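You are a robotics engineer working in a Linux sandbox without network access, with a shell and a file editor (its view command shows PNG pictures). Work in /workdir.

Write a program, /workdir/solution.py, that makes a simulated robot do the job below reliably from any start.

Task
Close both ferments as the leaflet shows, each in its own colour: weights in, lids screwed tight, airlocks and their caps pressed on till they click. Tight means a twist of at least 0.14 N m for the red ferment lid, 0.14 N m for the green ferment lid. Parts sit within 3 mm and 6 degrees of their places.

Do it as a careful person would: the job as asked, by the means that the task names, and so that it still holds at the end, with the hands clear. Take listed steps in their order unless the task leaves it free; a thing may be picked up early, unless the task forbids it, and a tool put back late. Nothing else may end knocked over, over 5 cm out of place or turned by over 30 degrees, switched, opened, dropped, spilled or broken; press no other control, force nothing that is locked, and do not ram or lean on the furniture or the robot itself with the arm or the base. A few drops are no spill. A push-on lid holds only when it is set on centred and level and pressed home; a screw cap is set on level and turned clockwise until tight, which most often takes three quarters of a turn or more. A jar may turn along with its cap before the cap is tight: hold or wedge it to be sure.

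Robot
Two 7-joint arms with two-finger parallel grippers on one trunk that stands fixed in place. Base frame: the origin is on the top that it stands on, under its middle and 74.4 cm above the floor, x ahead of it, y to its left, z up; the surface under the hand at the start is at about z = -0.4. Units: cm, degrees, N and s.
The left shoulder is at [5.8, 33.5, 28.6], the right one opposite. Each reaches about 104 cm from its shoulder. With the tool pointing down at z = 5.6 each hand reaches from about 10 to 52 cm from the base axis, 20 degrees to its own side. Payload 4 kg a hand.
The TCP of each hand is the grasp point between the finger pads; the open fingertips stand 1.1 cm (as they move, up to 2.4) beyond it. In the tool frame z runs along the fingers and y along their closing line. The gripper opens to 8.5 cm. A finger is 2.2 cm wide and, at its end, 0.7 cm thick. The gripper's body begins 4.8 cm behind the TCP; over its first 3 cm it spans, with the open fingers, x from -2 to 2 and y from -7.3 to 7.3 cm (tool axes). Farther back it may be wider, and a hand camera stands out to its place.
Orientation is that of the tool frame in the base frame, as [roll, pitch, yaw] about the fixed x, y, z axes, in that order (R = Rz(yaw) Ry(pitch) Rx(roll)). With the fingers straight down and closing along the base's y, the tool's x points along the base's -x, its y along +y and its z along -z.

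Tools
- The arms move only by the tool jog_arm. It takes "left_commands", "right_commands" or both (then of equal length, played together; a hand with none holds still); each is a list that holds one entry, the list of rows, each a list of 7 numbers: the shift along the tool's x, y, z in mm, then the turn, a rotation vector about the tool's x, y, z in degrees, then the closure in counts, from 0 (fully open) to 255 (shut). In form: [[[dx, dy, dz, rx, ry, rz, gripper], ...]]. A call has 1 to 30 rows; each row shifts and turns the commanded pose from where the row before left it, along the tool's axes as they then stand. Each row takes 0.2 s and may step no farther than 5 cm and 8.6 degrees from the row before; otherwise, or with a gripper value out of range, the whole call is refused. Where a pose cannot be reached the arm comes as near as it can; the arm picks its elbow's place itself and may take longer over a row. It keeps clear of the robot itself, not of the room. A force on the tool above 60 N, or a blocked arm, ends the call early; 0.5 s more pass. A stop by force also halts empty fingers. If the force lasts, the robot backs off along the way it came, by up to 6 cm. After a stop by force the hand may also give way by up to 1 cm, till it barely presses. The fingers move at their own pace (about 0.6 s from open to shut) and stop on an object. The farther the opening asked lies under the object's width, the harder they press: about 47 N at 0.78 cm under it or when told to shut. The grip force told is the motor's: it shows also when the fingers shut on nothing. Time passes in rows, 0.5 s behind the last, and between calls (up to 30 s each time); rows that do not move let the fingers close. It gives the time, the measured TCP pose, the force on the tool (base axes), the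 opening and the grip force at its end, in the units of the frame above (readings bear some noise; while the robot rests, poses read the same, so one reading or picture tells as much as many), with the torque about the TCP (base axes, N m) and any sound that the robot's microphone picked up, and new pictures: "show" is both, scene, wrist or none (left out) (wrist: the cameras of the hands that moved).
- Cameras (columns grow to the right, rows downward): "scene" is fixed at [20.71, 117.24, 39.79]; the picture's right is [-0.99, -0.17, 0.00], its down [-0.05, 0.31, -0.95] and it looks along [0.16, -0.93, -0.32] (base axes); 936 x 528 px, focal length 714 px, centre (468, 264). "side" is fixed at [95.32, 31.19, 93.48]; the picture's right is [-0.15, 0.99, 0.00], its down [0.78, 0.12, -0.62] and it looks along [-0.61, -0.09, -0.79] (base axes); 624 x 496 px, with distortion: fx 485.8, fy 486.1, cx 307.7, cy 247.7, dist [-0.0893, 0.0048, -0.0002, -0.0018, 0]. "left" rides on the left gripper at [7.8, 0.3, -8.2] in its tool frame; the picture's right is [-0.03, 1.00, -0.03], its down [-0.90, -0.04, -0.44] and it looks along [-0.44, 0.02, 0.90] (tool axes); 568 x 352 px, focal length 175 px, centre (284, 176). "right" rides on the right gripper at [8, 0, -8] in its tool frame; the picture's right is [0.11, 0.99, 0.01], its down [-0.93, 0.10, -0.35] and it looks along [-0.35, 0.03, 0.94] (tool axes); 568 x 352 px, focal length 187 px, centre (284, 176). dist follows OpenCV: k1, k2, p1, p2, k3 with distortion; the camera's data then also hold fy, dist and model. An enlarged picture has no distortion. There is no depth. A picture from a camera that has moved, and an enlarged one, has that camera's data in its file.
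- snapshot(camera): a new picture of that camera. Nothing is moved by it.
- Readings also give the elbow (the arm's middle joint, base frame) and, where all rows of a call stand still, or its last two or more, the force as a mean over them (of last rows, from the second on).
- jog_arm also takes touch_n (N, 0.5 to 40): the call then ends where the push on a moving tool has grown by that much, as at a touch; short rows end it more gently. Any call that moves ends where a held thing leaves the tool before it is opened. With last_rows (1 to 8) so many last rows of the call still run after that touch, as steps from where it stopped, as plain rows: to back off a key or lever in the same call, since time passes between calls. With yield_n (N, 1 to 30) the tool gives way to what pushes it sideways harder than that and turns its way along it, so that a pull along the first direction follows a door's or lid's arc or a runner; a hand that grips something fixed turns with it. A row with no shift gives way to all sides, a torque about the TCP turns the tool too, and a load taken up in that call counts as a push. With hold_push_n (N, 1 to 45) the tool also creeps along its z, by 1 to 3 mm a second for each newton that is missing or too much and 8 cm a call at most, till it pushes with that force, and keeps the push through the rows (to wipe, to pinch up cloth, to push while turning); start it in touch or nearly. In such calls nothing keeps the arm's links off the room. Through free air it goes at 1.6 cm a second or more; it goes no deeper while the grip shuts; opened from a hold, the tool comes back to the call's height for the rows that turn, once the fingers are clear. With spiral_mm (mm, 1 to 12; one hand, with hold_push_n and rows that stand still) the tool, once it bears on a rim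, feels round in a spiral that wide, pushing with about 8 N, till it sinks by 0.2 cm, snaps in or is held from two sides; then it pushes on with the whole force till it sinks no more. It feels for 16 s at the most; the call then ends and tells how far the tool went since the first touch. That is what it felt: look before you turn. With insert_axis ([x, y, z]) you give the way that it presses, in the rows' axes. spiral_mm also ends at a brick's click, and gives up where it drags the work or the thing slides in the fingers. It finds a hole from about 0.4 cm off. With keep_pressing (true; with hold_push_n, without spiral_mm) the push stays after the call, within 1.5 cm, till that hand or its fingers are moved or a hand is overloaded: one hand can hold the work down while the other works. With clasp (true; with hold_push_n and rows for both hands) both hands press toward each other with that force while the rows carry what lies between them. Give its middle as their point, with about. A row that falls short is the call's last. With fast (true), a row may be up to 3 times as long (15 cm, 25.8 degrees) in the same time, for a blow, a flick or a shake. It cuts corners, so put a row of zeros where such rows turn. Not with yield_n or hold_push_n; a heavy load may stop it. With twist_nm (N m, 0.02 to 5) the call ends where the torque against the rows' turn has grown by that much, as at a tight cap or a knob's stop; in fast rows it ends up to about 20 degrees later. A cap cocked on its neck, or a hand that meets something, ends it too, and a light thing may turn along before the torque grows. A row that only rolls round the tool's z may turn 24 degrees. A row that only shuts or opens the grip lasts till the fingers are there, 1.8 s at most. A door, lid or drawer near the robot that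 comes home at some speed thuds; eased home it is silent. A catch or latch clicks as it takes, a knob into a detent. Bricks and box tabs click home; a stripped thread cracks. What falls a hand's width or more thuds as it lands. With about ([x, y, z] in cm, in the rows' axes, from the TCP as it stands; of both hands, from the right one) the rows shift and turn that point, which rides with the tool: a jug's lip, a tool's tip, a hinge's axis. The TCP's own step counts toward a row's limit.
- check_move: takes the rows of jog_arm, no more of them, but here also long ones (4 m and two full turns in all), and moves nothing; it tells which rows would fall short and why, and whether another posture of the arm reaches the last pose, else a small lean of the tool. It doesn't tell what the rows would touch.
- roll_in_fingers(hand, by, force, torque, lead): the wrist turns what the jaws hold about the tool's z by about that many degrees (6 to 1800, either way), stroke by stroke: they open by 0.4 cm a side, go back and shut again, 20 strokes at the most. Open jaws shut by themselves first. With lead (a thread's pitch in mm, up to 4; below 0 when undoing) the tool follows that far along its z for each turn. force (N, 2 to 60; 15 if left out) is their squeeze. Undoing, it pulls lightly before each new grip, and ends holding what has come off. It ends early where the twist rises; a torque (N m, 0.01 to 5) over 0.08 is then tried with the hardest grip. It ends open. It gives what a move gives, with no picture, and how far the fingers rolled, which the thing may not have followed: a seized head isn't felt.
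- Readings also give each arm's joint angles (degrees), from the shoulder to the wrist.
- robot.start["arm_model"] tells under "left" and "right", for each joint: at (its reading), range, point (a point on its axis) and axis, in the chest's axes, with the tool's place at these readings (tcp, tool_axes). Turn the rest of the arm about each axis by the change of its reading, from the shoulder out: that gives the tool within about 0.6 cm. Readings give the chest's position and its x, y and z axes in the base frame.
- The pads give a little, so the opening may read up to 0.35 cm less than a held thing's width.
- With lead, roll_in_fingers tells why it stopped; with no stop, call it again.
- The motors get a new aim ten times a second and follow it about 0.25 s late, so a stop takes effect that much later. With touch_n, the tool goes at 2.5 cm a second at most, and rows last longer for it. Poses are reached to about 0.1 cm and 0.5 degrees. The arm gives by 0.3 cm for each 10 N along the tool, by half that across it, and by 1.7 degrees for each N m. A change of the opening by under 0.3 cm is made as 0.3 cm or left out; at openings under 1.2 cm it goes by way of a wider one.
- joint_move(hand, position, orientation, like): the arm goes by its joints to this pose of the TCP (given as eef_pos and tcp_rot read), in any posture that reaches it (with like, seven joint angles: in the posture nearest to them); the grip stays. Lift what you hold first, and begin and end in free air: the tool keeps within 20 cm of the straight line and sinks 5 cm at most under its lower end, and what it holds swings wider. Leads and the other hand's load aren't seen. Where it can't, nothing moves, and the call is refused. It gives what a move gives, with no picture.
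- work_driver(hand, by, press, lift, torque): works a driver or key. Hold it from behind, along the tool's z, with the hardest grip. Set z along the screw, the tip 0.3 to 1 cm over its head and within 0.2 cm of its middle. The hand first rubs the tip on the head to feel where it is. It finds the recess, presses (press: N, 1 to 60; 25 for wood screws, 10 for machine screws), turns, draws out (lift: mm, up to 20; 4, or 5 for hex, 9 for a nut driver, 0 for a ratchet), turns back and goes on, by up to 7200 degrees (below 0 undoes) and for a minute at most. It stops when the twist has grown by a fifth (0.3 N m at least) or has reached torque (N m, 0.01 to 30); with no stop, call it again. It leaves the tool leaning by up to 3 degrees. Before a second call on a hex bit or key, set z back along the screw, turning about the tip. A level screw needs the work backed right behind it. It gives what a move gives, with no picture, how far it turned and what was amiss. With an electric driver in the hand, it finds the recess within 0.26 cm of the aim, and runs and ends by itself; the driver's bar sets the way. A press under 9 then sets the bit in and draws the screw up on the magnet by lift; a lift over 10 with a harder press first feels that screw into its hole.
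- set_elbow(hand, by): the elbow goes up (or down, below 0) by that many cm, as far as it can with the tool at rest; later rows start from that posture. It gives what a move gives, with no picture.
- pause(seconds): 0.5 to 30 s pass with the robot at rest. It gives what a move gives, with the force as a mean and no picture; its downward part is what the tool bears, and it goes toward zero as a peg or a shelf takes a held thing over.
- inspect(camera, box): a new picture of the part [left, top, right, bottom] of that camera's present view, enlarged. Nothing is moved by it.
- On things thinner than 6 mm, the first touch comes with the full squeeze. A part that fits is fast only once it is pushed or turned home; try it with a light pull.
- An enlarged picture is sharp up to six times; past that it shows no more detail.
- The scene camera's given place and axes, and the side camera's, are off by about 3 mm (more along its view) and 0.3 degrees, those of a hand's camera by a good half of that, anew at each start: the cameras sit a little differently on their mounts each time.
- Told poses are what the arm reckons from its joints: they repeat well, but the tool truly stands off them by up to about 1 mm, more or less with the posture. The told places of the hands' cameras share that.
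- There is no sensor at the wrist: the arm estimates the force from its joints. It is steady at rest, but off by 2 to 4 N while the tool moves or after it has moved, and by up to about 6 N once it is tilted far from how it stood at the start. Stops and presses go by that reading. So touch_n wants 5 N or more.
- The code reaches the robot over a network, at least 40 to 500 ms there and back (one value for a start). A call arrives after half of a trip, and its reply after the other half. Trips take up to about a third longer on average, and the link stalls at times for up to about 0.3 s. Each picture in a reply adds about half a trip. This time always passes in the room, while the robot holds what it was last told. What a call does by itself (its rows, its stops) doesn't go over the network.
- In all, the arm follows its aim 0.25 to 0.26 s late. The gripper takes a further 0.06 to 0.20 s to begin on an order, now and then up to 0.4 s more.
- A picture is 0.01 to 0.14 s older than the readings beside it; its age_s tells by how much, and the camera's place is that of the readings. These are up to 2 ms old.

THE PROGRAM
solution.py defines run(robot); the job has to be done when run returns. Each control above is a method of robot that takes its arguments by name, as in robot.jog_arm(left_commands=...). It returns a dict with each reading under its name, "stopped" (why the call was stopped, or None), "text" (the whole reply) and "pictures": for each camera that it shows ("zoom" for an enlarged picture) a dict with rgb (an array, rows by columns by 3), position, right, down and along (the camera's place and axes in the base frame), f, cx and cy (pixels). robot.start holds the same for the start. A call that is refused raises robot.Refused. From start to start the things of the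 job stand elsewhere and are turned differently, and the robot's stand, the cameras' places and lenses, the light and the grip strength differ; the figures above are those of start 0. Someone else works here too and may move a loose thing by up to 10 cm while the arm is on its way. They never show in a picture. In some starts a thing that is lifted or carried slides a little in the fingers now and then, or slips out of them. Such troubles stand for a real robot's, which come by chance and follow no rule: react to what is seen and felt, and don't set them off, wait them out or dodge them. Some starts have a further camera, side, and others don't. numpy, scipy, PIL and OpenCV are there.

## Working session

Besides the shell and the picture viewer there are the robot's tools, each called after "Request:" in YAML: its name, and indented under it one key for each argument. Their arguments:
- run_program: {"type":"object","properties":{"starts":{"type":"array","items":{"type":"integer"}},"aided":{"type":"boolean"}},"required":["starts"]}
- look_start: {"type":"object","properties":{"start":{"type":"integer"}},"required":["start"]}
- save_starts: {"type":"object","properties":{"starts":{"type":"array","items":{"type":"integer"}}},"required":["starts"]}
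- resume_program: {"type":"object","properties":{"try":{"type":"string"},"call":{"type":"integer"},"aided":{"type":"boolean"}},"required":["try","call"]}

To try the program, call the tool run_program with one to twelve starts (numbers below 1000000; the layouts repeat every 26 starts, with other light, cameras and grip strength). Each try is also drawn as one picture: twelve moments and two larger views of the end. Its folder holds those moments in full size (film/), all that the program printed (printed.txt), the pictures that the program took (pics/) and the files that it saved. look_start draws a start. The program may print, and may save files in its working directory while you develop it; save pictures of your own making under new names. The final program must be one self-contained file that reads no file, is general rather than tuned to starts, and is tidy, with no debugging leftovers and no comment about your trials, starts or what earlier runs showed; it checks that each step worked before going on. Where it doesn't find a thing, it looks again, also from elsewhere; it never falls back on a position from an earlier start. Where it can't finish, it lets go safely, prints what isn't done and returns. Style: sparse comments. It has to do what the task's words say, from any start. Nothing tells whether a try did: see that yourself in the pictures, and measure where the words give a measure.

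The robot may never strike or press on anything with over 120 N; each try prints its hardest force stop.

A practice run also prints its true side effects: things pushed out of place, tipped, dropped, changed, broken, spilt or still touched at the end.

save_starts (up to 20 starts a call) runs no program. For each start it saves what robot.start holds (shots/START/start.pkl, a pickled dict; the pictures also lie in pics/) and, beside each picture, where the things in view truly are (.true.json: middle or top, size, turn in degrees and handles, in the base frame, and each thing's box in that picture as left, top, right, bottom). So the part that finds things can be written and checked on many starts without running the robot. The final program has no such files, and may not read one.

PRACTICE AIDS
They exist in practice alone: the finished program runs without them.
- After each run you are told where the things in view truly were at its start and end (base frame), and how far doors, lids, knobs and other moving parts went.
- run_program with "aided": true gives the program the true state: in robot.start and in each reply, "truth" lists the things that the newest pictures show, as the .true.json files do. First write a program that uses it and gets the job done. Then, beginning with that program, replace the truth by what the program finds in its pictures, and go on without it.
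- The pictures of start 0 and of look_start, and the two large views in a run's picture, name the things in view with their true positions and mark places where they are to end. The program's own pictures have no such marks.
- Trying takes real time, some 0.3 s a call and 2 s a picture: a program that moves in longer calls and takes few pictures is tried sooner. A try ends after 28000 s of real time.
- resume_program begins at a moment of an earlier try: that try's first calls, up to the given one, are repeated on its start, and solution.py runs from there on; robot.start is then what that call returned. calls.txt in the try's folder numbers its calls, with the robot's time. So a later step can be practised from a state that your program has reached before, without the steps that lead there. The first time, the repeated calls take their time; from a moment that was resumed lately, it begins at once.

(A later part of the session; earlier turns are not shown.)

```bash
cd /workdir; cat src/20_view.py src/25_fit.py
```

```text
# ---------------------------------------------------------------- pictures

def blur(image, sigma):
    return cv2.GaussianBlur(image, (0, 0), sigma)


def sample(image, pixels):
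    """Interpolate the image at (column, row) pairs; zero outside it."""
    flat = np.asarray(pixels, np.float32).reshape(-1, 2)
    rows = np.zeros((len(flat) // 1024 + 1, 1024, 2), np.float32)
    rows.reshape(-1, 2)[:len(flat)] = flat
    values = cv2.remap(image, rows, None, cv2.INTER_LINEAR)
    return values.reshape(-1, *image.shape[2:])[:len(flat)].reshape(pixels.shape[:-1] + image.shape[2:])


def ramp(value, low, high):
    return np.clip((value - low) / (high - low), 0, 1)


def camera_of(picture):
    axes = np.transpose([picture['right'], picture['down'], picture['along']])
    return Pose(np.array(picture['position']), Rotation.from_matrix(axes).as_matrix())


class View:
    """A picture with its camera."""

    def __init__(self, picture, correction=ORIGIN):
        self.rgb = np.asarray(picture['rgb'], np.float32)
        self.camera = camera_of(picture) @ correction
        self.eye, self.axes = self.camera.p, self.camera.rot.T
        self.f = picture['f']
        self.centre = np.array([picture['cx'], picture['cy']]) - 0.5
        self.clear = np.pad(np.ones(np.array(self.rgb.shape[:2]) - 6, np.uint8), 3)
        self._maps = {}

    def project(self, points):
        local = (points - self.eye) @ self.axes.T
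        return self.f * local[..., :2] / np.maximum(local[..., 2:], 0.5) + self.centre

    def scale(self, point):
        """Pixels to the cm at that point."""
        return self.f / np.maximum((point - self.eye) @ self.axes[2], 0.5)

    def shows(self, points):
        return sample(self.clear, self.project(points)) > 0

    def hide(self, cloud):
        hull = cv2.convexHull(self.project(cloud).astype(np.int32))
        cv2.fillConvexPoly(self.clear, hull, 0)
        cv2.polylines(self.clear, [hull], True, 0, int(4 + self.f / 60))

    def trace(self, shape, pose):
        """The shape's outline: its points, their pixels, normals and visible lengths in cm."""
        points, steps, facing = shape.outline(pose, self.eye)
        pixels = self.project(points)
        along = (self.project(points + 0.01 * steps) - pixels) * 100
        return points, pixels, unit(along[..., ::-1] * [1, -1]), facing * norm(along) / self.scale(points)

    def tensor(self):
        smooth = blur(self.rgb, 0.8)
        gx, gy = (cv2.Sobel(smooth, -1, i, 1 - i, scale=1 / 8) for i in (1, 0))
        xx, yy = dot(gx, gx), dot(gy, gy)
        return np.dstack([xx - yy, 2 * dot(gx, gy), xx + yy])

    def grain(self):
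        return float(np.median(self.tensor[::4, ::4, 2]))

    def edges(self, spread):
        """Edge direction as (cos, sin) of the doubled angle, fading where there is no edge, and the mask."""
        spread = 1.4 ** round(np.log(max(spread, 0.7)) / np.log(1.4))
        if spread not in self._maps:
            tensor = blur(self.tensor, spread)
            tensor /= tensor[..., 2:] + 2 * self.grain + 8 / spread
            tensor[..., 2] = 1
            self._maps[spread] = tensor * self.clear[..., None]
        return self._maps[spread]

    def hues(self):
        """For each pixel, how much redder than wood it is, and how blue."""
        r, g, b = cv2.split(np.log(blur(self.rgb, 1.5) + 10))
        blue = b - (r + g) / 2
        return np.dstack([r - g + 0.35 * blue - 0.05, blue])

    def tint(self, colour):
        """How much each pixel looks red, green or pale."""
        if colour not in self._maps:
            hue, blue = cv2.split(self.hues)
            if colour == 'red':
                likeness = ramp(hue, 0.1, 0.35)
            elif colour == 'green':
                likeness = ramp(-hue, 0.17, 0.35) * ramp(-blue, 0, 0.12)
            else:
                wood = np.median(blue[::4, ::4][hue[::4, ::4] > -0.1])
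                likeness = ramp(blue, min(wood + 0.03, -0.2), -0.05) * ramp(np.abs(hue + 0.1), 0.3, 0.2)
            self._maps[colour] = np.float32(likeness)
        return self._maps[colour]


def stitch(tiles):
    """Join overlapping enlargements of one view, evening out their exposure."""
    centres = np.array([[tile['cx'], tile['cy']] for tile in tiles])
    centre = centres.max(0)
    rows, columns = tiles[0]['rgb'].shape[:2]
    size = tuple((np.ptp(centres, axis=0) + [columns, rows]).astype(int))
    feather = np.float32(np.outer(np.bartlett(rows) + 1e-3, np.bartlett(columns) + 1e-3))
    total, weight = np.zeros((*size[::-1], 3), np.float32), np.zeros(size[::-1], np.float32)
    for tile, shift in zip(tiles, centre - centres):
        move = np.c_[np.eye(2), shift]
        rgb = cv2.warpAffine(np.float32(tile['rgb']), move, size, flags=cv2.INTER_CUBIC,
                             borderMode=cv2.BORDER_REPLICATE)
        share = cv2.warpAffine(feather, move, size)
        both = (share > 0) & (weight > 0)
        if both.any():
            rgb *= (total[both] / weight[both, None]).mean(0) / np.maximum(rgb[both].mean(0), 1)
        total += rgb * share[..., None]
        weight += share
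    rgb = np.maximum(total, 0) / np.maximum(weight, 1e-9)[..., None]
    return dict(tiles[-1], rgb=rgb, cx=centre[0], cy=centre[1])
# ---------------------------------------------------------------- fitting outlines

FREE = (0.5, 0.5, 0.5, 10, 10, 10)
LEVEL = (1, 1, 1, 0.01, 0.01, 5)
IN_FINGERS = (0.15, 0.02, 0.15, 0.3, 3, 0.3)
FIXED = (0.02, 0.02, 0.02, 0.1, 0.1, 0.1)


@dataclass
class Fit:
    pose: Pose
    match: float


def doubled(normals):
    return np.stack([normals[..., 0] ** 2 - normals[..., 1] ** 2, 2 * normals[..., 0] * normals[..., 1]], -1)


def nearest_edges(view, pixels, normals, spread):
    """For each outline pixel, how far along its normal an edge lies, and how sure that is."""
    step = max(0.6, spread / 5)
    offsets = step * np.arange(-int(3 * spread / step) - 1, int(3 * spread / step) + 2)
    line = pixels[:, None] + offsets[:, None] * normals[:, None]
    aside = normals[:, None, ::-1] * [1, -1]
    tensor = sum(sample(view.tensor, line + k * aside) for k in (-1.5, 0, 1.5)) / 3
    across = dot(tensor[..., :2], doubled(normals)[:, None])
    strength = np.sqrt(np.maximum(2.5 * across - 1.5 * tensor[..., 2], 0))
    before, here, after = strength[:, :-2], strength[:, 1:-1], strength[:, 2:]
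    peak = (here > before) & (here >= after)
    offsets = offsets[1:-1] + peak * 0.5 * step * (before - after) / np.minimum(before - 2 * here + after, -1e-6)
    near = peak * np.exp(-0.5 * (offsets / spread) ** 2)
    sure = (near * here ** 2 / (here ** 2 + 1.5 * view.grain + 4)).max(1)
    share = (near * here) ** 2
    return (share * offsets).sum(1) / (share.sum(1) + 1e-9), sure


def refine(shape, pose, views, loose=FREE, pivot=None, start=0.25):
    """Move the pose till its outline lies on the edges in all views.

    loose tells how far it is expected to shift along and turn about the pivot's axes.
    Each picture may slide a little as well, since no camera's aim is known exactly.
    """
    pivot = pivot or pose
    stiffness = np.concatenate([1 / np.square(loose)] + [[(400 / view.f) ** 2] * 2 for view in views])
    state, moved = np.zeros(len(stiffness)), pose
    for spread in [*np.geomspace(start, 0.04, 9), 0.04, 0.04]:
        normal, gradient, found, length = np.diag(stiffness), -stiffness * state, 0, 0
        for i, view in enumerate(views):
            points, pixels, normals, lengths = view.trace(shape, moved)
            lengths = lengths * view.shows(points)
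            if lengths.sum() < 1:
                continue
            points, pixels, normals, lengths = (item[lengths > 0] for item in (points, pixels, normals, lengths))
            scale, slide = np.median(view.scale(points)), slice(6 + 2 * i, 8 + 2 * i)
            offsets, sure = nearest_edges(view, pixels + state[slide], normals, max(spread * scale, 1.0))
            pull = dot(view.project(points + 0.01 * np.eye(3)[:, None]) - pixels, normals).T * 100
            rows = np.zeros((len(points), len(state)))
            rows[:, :3] = pull @ pivot.rot
            rows[:, 3:6] = np.radians(np.cross(points - pivot.p, pull) @ pivot.rot)
            rows[:, slide] = normals
            weighted = rows.T * lengths * sure / (0.5 + (0.03 * scale) ** 2)
            normal, gradient = normal + weighted @ rows, gradient + weighted @ offsets
            found, length = found + lengths @ sure, length + lengths.sum()
        state = state + np.linalg.solve(normal, gradient)
        change = Pose(state[:3], Rotation.from_rotvec(state[3:6], degrees=True).as_matrix())
        moved = pivot @ change @ pivot.inverse() @ pose
    return Fit(moved, found / (length + 1))


def rank(shape, poses, shifts, views, spread, colour=None):
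    """Score every pose at every shift by edge directions and colour, shaped (poses, shifts)."""
    found, length, tinted, seen = 0, 0, 0, 0
    for view in views:
        points, pixels, normals, lengths = view.trace(shape, poses)
        middle = points.mean((0, 1))
        slides = np.float32(view.project(middle + shifts) - view.project(middle))[:, None]
        edges = sample(view.edges(spread * view.scale(middle)), np.float32(pixels)[:, None] + slides)
        wanted = np.float32(np.dstack([doubled(normals) * lengths[..., None], 0 * lengths]))
        found = found + edges.reshape(*edges.shape[:2], -1) @ wanted.reshape(len(wanted), -1, 1)
        length = length + edges[..., 2] @ np.float32(lengths)[..., None]
        if colour:
            inside = np.float32(view.project(poses.place(shape.inside)))[:, None] + slides
            clear = sample(view.clear, inside)
            tinted, seen = tinted + (sample(view.tint(colour), inside) * clear).sum(-1), seen + clear.sum(-1)
    return (found / (0.5 * length + 0.5 * length.max() + 1))[..., 0] + 0.5 * tinted / (seen + 1)


def peaks(score, size, count):
    """Indices of the highest local maxima."""
    tops = np.argwhere((score == ndimage.maximum_filter(score, size)) & (score > 0))
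    return [tuple(top) for top in tops[np.argsort(-score[tuple(tops.T)])[:count]]]


def blobs(shape, colour, views, area, table, doubt):
    """Places within the area (x and y ranges) where all views show a patch of this colour."""
    radius = min(shape.core[0], 2.4)
    heights = np.arange(min(shape.radius, shape.height / 2), min(shape.core[2], 6) + THICK + 0.6)
    axes = [np.arange(*area[0], 0.4), np.arange(*area[1], 0.4), table + heights]
    cells = grid(*axes).reshape(*map(len, axes), 3)
    total, seen = 0, 0
    for view in views:
        pixels = view.project(cells)
        clear = sample(view.clear, pixels)
        total, seen = total + clear * np.log(sample(view.tint(colour), pixels) + 0.15), seen + clear
    agreed = (np.exp(total / np.maximum(seen, 1)) - 0.15) * (seen >= min(2, len(views)))
    patch = ndimage.gaussian_filter(agreed, (1.3 * radius, 1.3 * radius, 0))
    around = [np.roll(patch, at, (0, 1)) for at in np.rint(circle(shape.radius + 2.2)[:, :2] / 0.4).astype(int)]
    score = patch - np.quantile(around, 0.7, axis=0)
    tops = {top: score[top] * (1 - 2 * doubt(cells[top])) for top in peaks(score, (9, 9, 15), 40)}
    return [cells[top] for top in sorted(tops, key=tops.get)[-(9 if colour == 'pale' else 5):] if tops[top] > 0.05]


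def track(shape, pose, views, distance=0.6, degrees=8.0):
    """The best fit within this distance and lean of the pose."""
    middle = Pose(pose.at(shape.height / 2), pose.rot)
    leans = np.linspace(-degrees, degrees, 1 + 2 * int(np.ceil(degrees * shape.height / 48)))
    turns = Rotation.from_rotvec(grid(leans, leans, [0]), degrees=True).as_matrix()
    poses = middle @ Pose(np.zeros((len(turns), 3)), turns) @ middle.inverse() @ pose
    steps = np.linspace(-distance, distance, 7)
    shifts = grid(steps, steps, steps[1:-1])
    score = rank(shape, poses, shifts, views, distance / 6)
    i, j = np.unravel_index(score.argmax(), score.shape)
    return refine(shape, poses[i].shifted(shifts[j]), views, FREE, middle, distance / 4)


AXES = np.vstack([direction(tilt, np.linspace(0, 360, 1 + int(29 * np.sin(np.radians(tilt))), endpoint=False))
                  for tilt in (0, 18, 34, 50, 63, 76, 90, 104, 122, 150, 180)])


def search(shape, colour, views, area, table, doubt):
    """The best fit of a part that rests in any attitude within the area; doubt(place) counts against it."""
    axes, steps = np.tile(AXES, (2, 1)), np.linspace(-1, 1, 9) * (0.8 + 0.1 * shape.height)
    shifts, guesses = grid(steps, steps, [0]), []

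    def unlikely(pose):
        return doubt(pose.at(shape.height / 2)) + 0.1 * (pose.axis[2] < -0.2)

    for spot in blobs(shape, colour, views, area, table, doubt):
        near = sorted((view for view in views if view.shows(spot)), key=lambda view: norm(view.eye - spot))[:4]
        feet = spot - np.mean(shape.core[1:]) * axes
        feet[:, 2] = table + shape.underside(axes) + np.repeat([0, THICK], len(AXES))
        poses = Pose(feet, frame(axes, [0.3, 0.4, 0.5]))
        score = rank(shape, poses, shifts, near, 0.5 * steps[5], colour)
        best = score.max(1) + 0.04 * (axes[:, 2] > 0.99) - 0.05 * (axes[:, 2] < -0.4)
        for _ in range(3):
            i = best.argmax()
            guesses.append((best[i] - doubt(spot), poses[i].shifted(shifts[score[i].argmax()]), near))
            best[angle(axes, axes[i]) < 20] = -np.inf
    results = [(-np.inf, None)]
    for _, pose, near in sorted(guesses, key=lambda guess: -guess[0])[:8]:
        fit = track(shape, pose, near)
        if shape.bore and fit.pose.axis[2] < 0:
            fit.pose = fit.pose @ Pose(shape.height * UP, DOWN)
        tint = tint_of(shape, fit.pose, colour, near)
        if tint > 0.25:
            results.append((fit.match + 0.2 * min(tint, 0.8) - unlikely(fit.pose), fit))
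    return max(results, key=lambda result: result[0])[1]


def tint_of(shape, pose, colour, views):
    points = pose.place(shape.inside)
    values = [sample(view.tint(colour), view.project(points))[view.shows(points)] for view in views]
    return np.concatenate([[0], *values]).mean()


def hollowness(shape, pose, view):
    """How much darker the middle of a cup's foot end looks than its rim."""
    grey = view.rgb.mean(2)
    rim = np.max([sample(grey, view.project(pose.place(circle(r))))
                  for r in np.linspace(shape.bore, shape.radius - 0.04, 4)], axis=0)
    inside = sample(grey, view.project(pose.place(circle(0.75 * shape.bore))))
    return np.median(np.log((rim + 10) / (inside + 10)))


def camera_correction(tool, views):
    """How a hand camera sits off its told place, judged by where it sees the open pads."""
    camera, steps = views[0].camera, np.linspace(-0.56, 0.56, 17)
    shifts = grid(steps, steps, steps) @ camera.rot.T
    best = shifts[rank(PADS, tool.shifted(shifts), np.zeros((1, 3)), views, 0.03).argmax()]
    fit = refine(PADS, tool.shifted(best), views, (0.5, 0.5, 0.5, 0.01, 0.01, 0.3), camera, 0.05)
    return camera.inverse() @ tool @ fit.pose.inverse() @ camera, fit.match


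def find_slabs(slab, views, area, heights, count):
    """Fits of a slab that lies flat within the area at one of these heights, the best first."""
    cell, half = 0.4, 40
    points, steps, _ = slab.outline(ORIGIN, np.array([1, 1, 1e3]))
    flat = steps / np.sqrt(norm(steps))[:, None]
    levels, yaws = np.unique(points[steps[:, 2] == 0, 2].round(1)), np.arange(0, 180, 4)
    xs, ys = np.arange(*area[0], cell), np.arange(*area[1], cell)
    score = np.zeros((len(heights), len(yaws), len(xs), len(ys)), np.float32)
    for (i, height), level in itertools.product(enumerate(heights), levels):
        cells = grid(xs, ys, [height + level]).reshape(len(xs), len(ys), 3)
        total, seen = 0, 0.7
        for view in views:
            pixels = view.project(cells)
            edges = sample(view.edges(0.2 * view.f / (view.eye[2] - height)), pixels)
            ways = unit(view.project(cells + 0.1 * direction(90, [0, 45])[:, None, None]) - pixels)
            total, seen = total - dot(edges[..., :2], doubled(ways)), seen + edges[..., 2]
        chosen = points[:, 2].round(1) == level
        for j, rot in enumerate(turn(UP, yaws)):
            kernel = np.zeros((2 * half + 1, 2 * half + 1, 2), np.float32)
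            at = np.rint(points[chosen] @ rot.T / cell).astype(int) + half
            np.add.at(kernel, (at[:, 0], at[:, 1]), doubled(flat[chosen] @ rot.T))
            score[i, j] += sum(cv2.filter2D(np.float32(total[k] / seen), -1, kernel[..., k]) for k in (0, 1))
    fits = []
    for x, y in peaks(score.max((0, 1)), 11, count):
        i, j = np.unravel_index(score[..., x, y].argmax(), score.shape[:2])
        poses = [Pose(np.array([xs[x], ys[y], heights[i]]), turn(UP, yaws[j] + more)) for more in (0, 180)]
        fits.append(max((refine(slab, pose, views, LEVEL, start=0.4) for pose in poses), key=lambda fit: fit.match))
    return sorted(fits, key=lambda fit: -fit.match)


def surface_points(views, table):
    """Points on textured surfaces, by stereo between pictures taken a few cm apart."""
    main = views[0]
    logs = [np.log(blur(view.rgb, 0.7) + 20) for view in views]
    texture, *others = (image - blur(image, 3) for image in logs)
    power = blur(dot(texture, texture), 1.8)
    pixels = grid(*map(np.arange, power.shape))[:, ::-1].reshape(*power.shape, 2)
    rays = np.dstack([(pixels - main.centre) / main.f, np.ones_like(power)]) @ main.axes
    corners = ([120, 120, 240, 240], [200, 360, 360, 200])
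    nearness, step = np.linspace(1 / 150, 1 / (main.eye[2] - table - 29), 110, retstep=True)
    score = np.zeros((len(nearness), *power.shape), np.float32)
    for layer, near in zip(score, nearness):
        level = main.eye - rays[corners] / rays[corners][:, 2:] / near
        for view, other in zip(views[1:], others):
            move = cv2.getPerspectiveTransform(np.float32(view.project(level)), np.float32(pixels[corners]))
            moved = cv2.warpPerspective(other, move, power.shape[::-1])
            layer += blur(dot(texture, moved), 1.8) / (power + blur(dot(moved, moved), 1.8) + 0.0006)
    best = score.argmax(0).clip(1, len(nearness) - 2)
    before, here, after = (np.take_along_axis(score, best[None] + i, 0)[0] for i in (-1, 0, 1))
    for i, layer in enumerate(score):
        layer[np.abs(best - i) < 5] = -1
    sure = np.int16(best * ((here > 0.75) & (here > score.max(0) + 0.12) & (rays[..., 2] < -0.2)) * main.clear)
    cv2.filterSpeckles(sure, 0, 25, 1)
    near = nearness[best] + 0.5 * step * (before - after) / np.minimum(before - 2 * here + after, -1e-6)
    chosen = (sure > 0) & (dot(texture, texture) > power)
    return main.eye - rays[chosen] / rays[chosen][:, 2:] / near[chosen][:, None]
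```

```bash
cd /workdir; cat src/30_world.py src/40_hand.py
```

```text
# ---------------------------------------------------------------- what is where

BENCH = ((4, 64), (-76, 76))
COLOURS = ('red', 'green')
# Each kind of part: what carries it, the height of its foot on that, and how far it slides in.
SEATS = {
    'jar': (None, 0, 2.1),
    'weight': ('jar', 7.8, 3.7),
    'lid': ('jar', 10.2, 1.3),
    'airlock': ('lid', 0.85, 1.15),
    'bell': ('airlock', 3.5, 5.0),
    'cap': ('airlock', 7.55, 0.95),
}


@dataclass(eq=False)
class Part:
    kind: str
    ferment: str
    pose: Pose = None
    fitted: bool = False
    false_places: list = field(default_factory=list)

    @property
    def shape(self):
        return SHAPES[self.kind]

    @property
    def colour(self):
        return 'pale' if self.kind in ('weight', 'bell') else self.ferment

    @property
    def entry(self):
        return SEATS[self.kind][2]

    @property
    def middle(self):
        return self.pose.at(self.shape.height / 2)

    def __str__(self):
        return f"{self.ferment} ferment's {self.kind}"


class World:
    """The table, the stand, the boards, the parts, and all other things as a field of distances."""

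    CELL, CORNER, SIZE = 0.7, np.array([-10, -95, -3]), (140, 272, 60)

    def __init__(self, shoulders):
        self.parts = {(colour, kind): Part(kind, colour) for kind in SHAPES for colour in COLOURS}
        self.posts = [(Round([(7, -2, 1), (5.5, 0, top[2] + 6)]), Pose(at_height(top, 0))) for top in shoulders]
        self.posts.append((Round([(9, -2, 14), (5, 0, 70)]), ORIGIN))
        self.table, self.stand, self.boards = 0, None, []
        self.sockets = {}
        self.clutter = np.full(self.SIZE, 50, np.float32)

    def ring(self, colour):
        return self.stand @ self.sockets[colour][0]

    def carrier(self, part):
        return self.parts.get((part.ferment, SEATS[part.kind][0]))

    def seat(self, part):
        carrier = self.carrier(part)
        return (carrier.pose if carrier else self.ring(part.ferment)) @ Pose(SEATS[part.kind][1] * UP)

    def read_furniture(self, views):
        stands = find_slabs(STAND, views, BENCH, (-0.9, 0.1), 3)
        if not stands or stands[0].match < 0.4:
            raise Setback('the stand is not in sight')

        def redder_first(stand):
            labels = [(stand @ place).place(LABEL) for place, _ in STAND.sockets]
            hues = [[sample(view.hues[..., 0], view.project(label)).mean() for label in labels]
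                    for view in views if view.shows(np.vstack(labels)).all()]
            return sum(first - second for first, second in hues)

        ways = [stands[0].pose @ Pose(np.zeros(3), turn(UP, yaw)) for yaw in (0, 180)]
        ways[1] = ways[1].shifted(ways[0].place(RING_MIDDLE)[0] - ways[1].place(RING_MIDDLE)[0])
        self.stand = refine(STAND, max(ways, key=lambda way: abs(redder_first(way))), views, LEVEL).pose
        self.sockets = dict(zip(COLOURS, STAND.sockets[::1 if redder_first(self.stand) > 0 else -1]))
        self.table = self.stand.p[2]
        self.boards = []
        for fit in find_slabs(BOARD, views, BENCH, [self.table], 7):
            apart = all(norm(fit.pose.p - slab.p) > 12 for slab in [self.stand, *self.boards])
            if apart and fit.match > 0.45 and tint_of(BOARD, fit.pose, 'pale', views) < 0.3:
                self.boards.append(Pose(at_height(fit.pose.p, self.table), fit.pose.rot))
        del self.boards[len(COLOURS):]

    def seek(self, part, views, area=BENCH):
        """Search these views for a loose part, away from where the others are."""
        others = [other for other in self.parts.values() if other.pose and other is not part]

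        def doubt(place):
            taken = any(other.shape.distance(other.pose.inverse().place(place[None]))[0] < 0.3 for other in others)
            refuted = any(norm(place - false) < 2 for false in part.false_places)
            remote = min(norm((place - slab.p)[:2]) for slab in [self.stand, *self.boards])
            return taken + 0.3 * refuted + 0.015 * max(remote - 20, 0)

        return search(part.shape, part.colour, views, area, self.table, doubt)

    def read_parts(self, views):
        loose = [part for part in self.parts.values() if not part.fitted]
        for part in loose:
            part.pose = None
        for kind in ('lid', 'weight', 'cap', 'jar', 'airlock', 'bell'):
            pair = [part for part in loose if part.kind == kind]
            for part in pair:
                fit = self.seek(part, views)
                part.pose = fit.pose if fit and fit.match > 0.75 * part.shape.sure else None
            if len(pair) == 2 and all(part.colour == 'pale' and part.pose for part in pair):
                first, second = pair
                if (first.pose.p - second.pose.p) @ (self.ring(first.ferment).p - self.ring(second.ferment).p) < 0:
                    first.pose, second.pose = second.pose, first.pose

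    def read_clutter(self, points):
        self.clutter[:] = 50
        points = points[points[:, 2] > self.table + 1]
        points = points[self.gaps(points, floor=False) > 2]
        cells = np.rint((points - self.CORNER) / self.CELL).astype(int)
        cells = cells[((cells >= 0) & (cells < self.SIZE)).all(1)]
        counts = np.zeros(self.SIZE, np.float32)
        np.add.at(counts, tuple(cells.T), 1)
        solid = (counts > 0) & (27 * ndimage.uniform_filter(counts, 3) > 5.5)
        levels = np.arange(self.SIZE[2])
        tops = ndimage.grey_closing((solid * levels).max(2), (3, 9))
        self.clutter = np.float32(ndimage.distance_transform_edt(levels >= tops[..., None] + (tops[..., None] > 0),
                                                                 self.CELL))

    def gaps(self, points, without=(), floor=True):
        """The distance from each point to the nearest thing, as far as 6 cm."""
        flat = points.reshape(-1, 3)
        cells = (flat - self.CORNER) / self.CELL
        gaps = np.minimum(ndimage.map_coordinates(self.clutter, cells.T, order=1, mode='nearest'), 6)
        if floor:
            gaps = np.minimum(gaps, flat[:, 2] - self.table)
        bodies = [(part.shape, part.pose) for part in self.parts.values() if part.pose and part not in without]
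        bodies += [(STAND, self.stand)] * bool(self.stand) + [(BOARD, board) for board in self.boards]
        for shape, pose in bodies + self.posts:
            corners = pose.place(shape.cloud)
            near = ((flat > corners.min(0) - 6) & (flat < corners.max(0) + 6)).all(1)
            gaps[near] = np.minimum(gaps[near], shape.distance(pose.inverse().place(flat[near])))
        return gaps.reshape(points.shape[:-1])

    def hides(self, points, eyes, without):
        """Which points lie behind other parts, for each of the eyes."""
        hidden = np.zeros((len(eyes), len(points)), bool)
        for part in self.parts.values():
            if part.pose and part not in without:
                into = part.pose.inverse()
                hidden |= part.shape.hides(into.place(points), into.place(eyes)[:, None], part.shape.body)
        return hidden
# ---------------------------------------------------------------- one arm

class Hand:
    """One arm with its gripper and camera. `held` is the pose of its `part` in the tool frame."""

    def __init__(self, robot, readings, side):
        self.robot, self.readings, self.side = robot, readings, side
        self.chain = Chain(readings['arm_model'][side], readings['chest position'], readings['chest axes'])
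        self.mirror = np.array([1, np.sign(self.chain.shoulder[1]), 1])
        picture = readings['pictures'][side]
        self.mount = self.pose.inverse() @ camera_of(picture)
        self.f, self.centre = picture['f'], np.array([picture['cx'], picture['cy']])
        self.correction, self.opening = ORIGIN, OPEN
        self.part = self.held = None

    def read(self, name):
        return np.array(self.readings[f'{self.side}_{name}'])

    @property
    def pose(self):
        return Pose(self.read('eef_pos'), Rotation.from_euler('xyz', self.read('tcp_rot'), degrees=True).as_matrix())

    @property
    def load(self):
        return self.pose @ self.held

    @property
    def width(self):
        return float(self.read('gripper_width'))

    @property
    def posture(self):
        return self.chain.nearest(self.pose, self.read('joint angles'))[0]

    def jog(self, steps, **options):
        """Play rows of shifts and turns; return why they stopped early, if they did."""
        closure = round(255 * (1 - np.clip(self.opening / OPEN, 0, 1)))
        rows = [[*map(float, step), closure] for step in steps]
        for first in range(0, len(rows), 30):
            reply = self.robot.jog_arm(**{f'{self.side}_commands': [rows[first:first + 30]]}, **options)
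            self.readings.update(reply)
            if self.part and ('left the tool' in reply['text'] or self.width < self.opening + 0.12):
                raise Dropped(f'the {self.part} slipped out')
            if reply['stopped']:
                return reply['stopped']
        return None

    def follow(self, path, **options):
        steps = path[:-1].inverse() @ path[1:]
        return self.jog(np.c_[10 * steps.p, Rotation.from_matrix(steps.rot).as_rotvec(degrees=True)], **options)

    def line(self, goal, speed=15.0, **options):
        start = self.pose
        spin = Rotation.from_matrix(start.rot.T @ goal.rot).as_rotvec(degrees=True)
        shares = np.linspace(0, 1, 2 + int(max(norm(goal.p - start.p) / speed / 0.2, norm(spin) / 8)))[:, None]
        turns = Rotation.from_rotvec(shares * spin, degrees=True).as_matrix()
        return self.follow(Pose(start.p + shares * (goal.p - start.p), start.rot @ turns), **options)

    def swing_to(self, goal, posture):
        """Go by the joints, where rows don't lead."""
        nudged = Rotation.from_matrix(goal.rot @ turn(Y, 0.01))
        self.readings.update(self.robot.joint_move(hand=self.side, position=goal.p.tolist(), like=posture.tolist(),
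                                                   orientation=nudged.as_euler('xyz', degrees=True).tolist()))

    def trim(self, goal):
        """Take up what is left of a move."""
        for _ in range(2):
            if not self.pose.near(goal, 0.04, 0.3):
                self.line(goal, 6)
        if not self.pose.near(goal, 0.3, 2):
            raise Setback(f'the {self.side} hand is kept from its place')

    def grip(self, opening):
        self.opening = min(opening, OPEN)
        self.jog(np.zeros((1, 6)))

    def release(self, opening):
        if self.part:
            self.part.pose = self.load
        self.part = self.held = None
        self.grip(opening)

    def enlarge(self, middle, zoom):
        size = np.rint(2 * self.centre / zoom)
        corner = np.clip(np.rint(middle - size / 2), 0, 2 * self.centre - size)
        box = [int(value) for value in (*corner, *(corner + size))]
        return self.robot.inspect(camera=self.side, box=box)['pictures']['zoom']

    def picture_of(self, cloud):
        local = (self.pose @ self.mount).inverse().place(cloud)
        pixels = self.f * local[:, :2] / np.maximum(local[:, 2:], 1) + self.centre
        low, high = pixels.min(0), pixels.max(0)
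        return self.enlarge((low + high) / 2, np.clip((2 * self.centre / (high - low)).min(), 1.2, 5.5))

    def view(self, picture, with_load=False):
        """The picture with the gripper masked out, and with_load its part too."""
        view = View(picture, self.correction)
        for block in tool_blocks(self.width)[:9]:
            view.hide(self.pose.place(block))
        if self.part and with_load:
            for r, low, high in self.part.shape.body:
                view.hide(self.load.place(np.vstack([circle(r + 0.1, low - 0.1), circle(r + 0.1, high)])))
        return view

    def look(self, shape, pose, margin=1.2, with_load=True):
        cloud = (pose.place(shape.cloud)[:, None] + circle(margin, 0, 6)).reshape(-1, 3)
        return self.view(self.picture_of(cloud), with_load)

    def would_see(self, tools, points):
        """Which points would be in the picture with the tool at each of these poses."""
        camera, (columns, rows) = self.pose @ self.mount, 2 * self.centre.astype(int)
        blank = dict(zip(('right', 'down', 'along'), camera.rot.T), position=camera.p, f=self.f,
                     cx=self.centre[0], cy=self.centre[1], rgb=np.zeros((rows, columns, 3)))
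        return self.view(blank, True).shows((self.pose @ tools.inverse()).place(points))

    def snapshot(self):
        return self.view(self.robot.snapshot(camera=self.side)['pictures'][self.side])

    def panorama(self):
        middles = self.centre * grid([0.685, 1.315], [0.333, 0.953])
        return self.view(stitch([self.enlarge(middle, 3) for middle in middles]))

    def calibrate(self):
        self.grip(OPEN)
        pads = [self.pose.place(grid([-2, 2], side * np.array([3.5, 5.8]), [-2, 2])) for side in (1, -1)]
        correction, match = camera_correction(self.pose, [View(self.picture_of(pad)) for pad in pads])
        if match > 0.7:
            self.correction = correction
```

```bash
cd /workdir; cat src/50_plan.py
```

```text
# ---------------------------------------------------------------- choosing grasps and ways

YAWS = np.arange(0, 360, 15)
TOO_COSTLY = 7


@dataclass
class Grasp:
    """A way to hold a part: `held` is its pose in the tool frame; direct ones allow fitting it."""
    held: Pose
    width: float
    direct: bool
    cost: float


def grasps(kind, width, height, depth, leans, direct, cost=0.0):
    """Grasps with the axis, at this height, lying depth behind the fingertips and leaning off the tool."""
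    found = []
    for lean in {wrap(sign * lean) for lean in leans for sign in (1, -1)}:
        tool = Pose(height * UP, DOWN @ turn(Y, lean)).advanced(depth - reach(width))
        if SHAPES[kind].distance(tool.place(np.vstack(tool_blocks(width)[8:]))).min() > 0.4:
            found.append(Grasp(tool.inverse(), width, direct, cost + 0.5 * min(abs(lean) / 60, 1.5)))
    return found


GRASPS = {
    'jar': (grasps('jar', 6.0, 7.2, 0, [0], True) + grasps('jar', 6.0, 7.8, 1.3, [15, 30, 45], True, 0.4)
            + grasps('jar', 6.0, 6.8, 1.3, range(45, 95, 9), True, 0.3)
            + grasps('jar', 6.0, 5.5, 1.3, range(45, 95, 9), True)),
    'weight': (grasps('weight', 1.38, 1.75, 0, [0], True) + grasps('weight', 1.38, 2.3, 0.5, [20, 40], False)
               + grasps('weight', 4.3, 0.6, 0.4, range(0, 181, 30), False, 0.3)),
    'lid': grasps('lid', 6.1, 0.3, 0, [0], True) + grasps('lid', 6.1, 1.0, 0.4, range(20, 181, 20), False),
    'airlock': (grasps('airlock', 3.2, 5.5, 0, [0], True)
                + grasps('airlock', 3.2, 6.0, 0.9, range(15, 91, 15), True)),
    'bell': (grasps('bell', 2.1, 2.6, 0, [0], True) + grasps('bell', 2.1, 3.1, 0.6, range(15, 91, 15), True)
             + grasps('bell', 2.1, 3.0, 0.3, [45, 60], True, 0.3) + grasps('bell', 2.1, 1.2, 0, [180], False)),
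    'cap': grasps('cap', 3.82, 0.3, 0, [0], True) + grasps('cap', 3.82, 0.8, 0.2, range(20, 181, 20), False),
}


@dataclass
class Pick:
    hand: Hand
    grasp: Grasp
    tool: Pose
    opening: float
    cost: float
    rest: Pose = None

    @property
    def hover(self):
        return self.tool.advanced(-8)


def pinch(gaps, wanted, weight):
    """The cost of gaps that are narrower than wanted; steep once they close."""
    cost = weight * np.maximum(1 - gaps / wanted, 0) ** 2 + 10 * np.maximum(-gaps, 0)
    return cost.max(-1) + 2 * cost.mean(-1)


def crowding(world, tools, opening, without=()):
    """The cost of how near the tool comes to things at each of these poses."""
    blocks = tool_blocks(opening)
    gaps, fingers = world.gaps(tools.place(np.vstack(blocks)), without), sum(map(len, blocks[:4]))
    return pinch(gaps[..., :fingers], 0.5, 1.2) + pinch(gaps[..., fingers:], 2.5, 3)


def effort(hand, tools, also=()):
    """The cost of reaching each pose, and the poses in `also` from it in the same posture."""
    chain = hand.chain
    postures = chain.easiest(tools)
    strains = [chain.strain(postures)] + [chain.strain(chain.nearest(other, postures)) for other in also]
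    return np.max(strains, axis=0) + np.abs(postures - hand.posture).max(1) / 700


def placings(world, hand, part, held, width, targets, rise):
    """The least cost and its tool pose for bringing a held part down from `rise` to any of the targets."""
    tools = targets @ held.inverse()
    costs = effort(hand, tools, [tools.shifted(rise * UP), tools.advanced(-6)])
    able = costs < TOO_COSTLY
    if able.any():
        without = [other for other in world.parts.values() if other is part or other.fitted
                   and other.kind != 'lid' and norm((other.pose.p - targets.p[0])[:2]) < 1]
        costs[able] += np.maximum(crowding(world, tools[able], width + 1, without),
                                  crowding(world, tools[able].advanced(-5), width + 1, without))
    return costs.min(), tools[costs.argmin()]


def goal_of(world, part, held, width):
    """Where the part is let go: on its seat, or as near it as the fingers can follow."""
    seat = world.seat(part)
    if part.kind != 'bell':
        return seat
    free_length = held.inverse().place(tool_blocks(width)[0])[:, 2].min()
    return seat.advanced(part.entry - free_length + 0.15)


def free_spots(world, part):
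    """Level places with room to set the part down."""
    spots = [board.place(grid(np.arange(-8, 9, 2), np.arange(-5, 6, 2), [THICK])) for board in world.boards]
    spots.append(world.stand.place(grid(np.arange(-21, 22, 3), np.arange(-15, 16, 3), [0])))
    chosen = []
    for group in spots:
        around = world.gaps(group[:, None] + np.vstack([circle(r, 3, 8) for r in (1, 3, 5)]), [part]).min(1)
        room = around + 0.2 * world.gaps(group + 6 * UP, [part]) - 0.02 * np.abs(group[:, 0] - 34)
        if around[room.argmax()] > 2:
            chosen.append(group[room.argmax()])
    return chosen


def resting_place(world, hand, part, held, width):
    """The cost, tool pose and final attitude of the best way to set a held part down."""
    lying = [(90, 2.5)] if part.kind in ('jar', 'airlock', 'bell') else []
    tilts = {'airlock': [], 'jar': [0, 8], 'bell': [0, 8]}.get(part.kind, [0, 15, 30, 45])
    options = [(np.inf, None, None)]
    for spot, (tilt, price) in itertools.product(free_spots(world, part), [(t, t / 25) for t in tilts] + lying):
        for rot in turn(Y, [tilt, -tilt][:1 + (tilt > 0)]):
            local = Pose(at_height(-rot[:, 2] * part.shape.height / 2, part.shape.underside(rot[:, 2])), rot)
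            cost, tool = placings(world, hand, part, held, width, Pose(spot).spun(YAWS) @ local, 8)
            options.append((cost + price, tool, tool @ held if tilt == 90 else Pose(spot)))
    return min(options, key=lambda option: option[0])


def picks(world, hand, part, direct):
    """For each grasp, the best way for this hand to take the part from where it is."""
    for grasp in GRASPS[part.kind]:
        if direct and not grasp.direct:
            continue
        tools = Pose(part.pose.p, any_frame(part.pose.axis)).spun(YAWS) @ grasp.held.inverse()
        costs = grasp.cost + effort(hand, tools, [tools.advanced(-8), tools.shifted(8 * UP)])
        costs += 2 * tools.rot[:, 2, 1] ** 2 + 0.004 * norm(part.pose.p - hand.chain.shoulder)
        able = (costs < TOO_COSTLY) & (tools.axis[:, 2] < 0.1)
        if able.any():
            tools, options = tools[able], []
            costs = costs[able] + crowding(world, tools, grasp.width, [part]) / 2
            for slack, price in ((2.2, 0), (1.1, 0.3)):
                opening = grasp.width + slack
                way = [crowding(world, tools.advanced(-back), opening, [part]) for back in (0, 3, 8)]
                total = costs + price + np.max(way, axis=0)
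                options.append(Pick(hand, grasp, tools[total.argmin()], opening, total.min()))
            yield min(options, key=lambda pick: pick.cost)


def choose_pick(world, hands, part):
    """The best pick from which the part can be fitted, or else be set down to be taken anew."""
    best = Pick(None, None, None, 0, 4 * TOO_COSTLY)
    for direct in (True, False):
        detour = 0 if direct else 4
        if best.cost < detour + 1:
            break
        options = [pick for hand in hands for pick in picks(world, hand, part, direct)]
        for pick in sorted(options, key=lambda pick: pick.cost):
            held, width = pick.grasp.held, pick.grasp.width
            if pick.cost + detour > best.cost:
                break
            if direct:
                targets = goal_of(world, part, held, width).spun(YAWS)
                cost, _ = placings(world, pick.hand, part, held, width, targets, part.entry + 5)
            else:
                cost, _, pick.rest = resting_place(world, pick.hand, part, held, width)
            pick.cost += cost + detour
            best = min(best, pick, key=lambda pick: pick.cost)
    if best.hand is None:
        raise Setback(f'no way to take the {part}')
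    return best


def route(world, hand, other, goal, posture):
    """Poses that lead to the goal, straight in the joints and raised as far as things require."""
    chain, start = hand.chain, hand.pose
    cloud = np.vstack(tool_blocks(max(hand.width, hand.opening)))
    if hand.part:
        cloud = np.vstack([cloud, hand.held.place(hand.part.shape.cloud)])
    other_arm = other.chain.spine(other.read('joint angles')[None])[0]
    options = []
    for top in world.table + np.array([0, 14, 20, 27, 35, 45]):
        ends = [Pose(at_height(end.p, max(end.p[2], top)), end.rot) for end in (start, goal)]
        knots = [hand.posture, chain.nearest(ends[0], hand.posture)[0], chain.nearest(ends[1], posture)[0], posture]
        fine = np.vstack([np.linspace(a, b, 40) for a, b in itertools.pairwise(knots)])
        poses = chain.forward(fine)
        steps = poses[:-1].inverse() @ poses[1:]
        rows = np.maximum(norm(steps.p) / 4, np.degrees(Rotation.from_matrix(steps.rot).magnitude()) / 7.5)
        clock = np.concatenate([[0], np.cumsum(rows + 1e-6)])
        ticks = np.linspace(0, clock[-1], int(clock[-1]) + 2)
        postures = np.stack([np.interp(ticks, clock, joint) for joint in fine.T], 1)
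        path, spine = chain.forward(postures), chain.spine(postures)
        gaps = world.gaps(path.place(cloud), [hand.part]).min(1)
        gaps = np.minimum(gaps, norm(spine[:, :, None] - other_arm).min((1, 2)) - 16)
        gaps = np.minimum(gaps, world.gaps(spine[:, 8:16]).min(1) - 2.5)
        cost = pinch(gaps[1:-1, None], 3.5, 3).sum() + 0.1 * len(ticks)
        options.append((cost + np.maximum(-chain.slack(postures), 0).sum(), path))
    return min(options, key=lambda option: option[0])[1]


def vantages(world, hand, shape, pose, tools, count, without):
    """Tool poses, out of these, from which the shape is best seen from different sides; the first is preferred."""
    points = pose.place(shape.ring_points)
    eyes = (tools @ hand.mount).p
    seen = hand.would_see(tools, points) & ~world.hides(points, eyes, without)
    costs = effort(hand, tools) + 0.02 * norm(tools.p - tools.p[0]) + 3 * (1 - seen.mean(1))
    cloud = np.vstack(tool_blocks(hand.width) + ([hand.held.place(hand.part.shape.cloud)] if hand.part else []))
    costs += pinch(world.gaps(tools.place(cloud), [hand.part]), 3, 4)
    chosen = []
    for _ in range(count):
        chosen.append(costs.argmin())
        costs += 4 * ramp(angle(eyes - pose.p, eyes[chosen[-1]] - pose.p), 24, 5)
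    return [tools[i] for i in reversed(chosen)]
```

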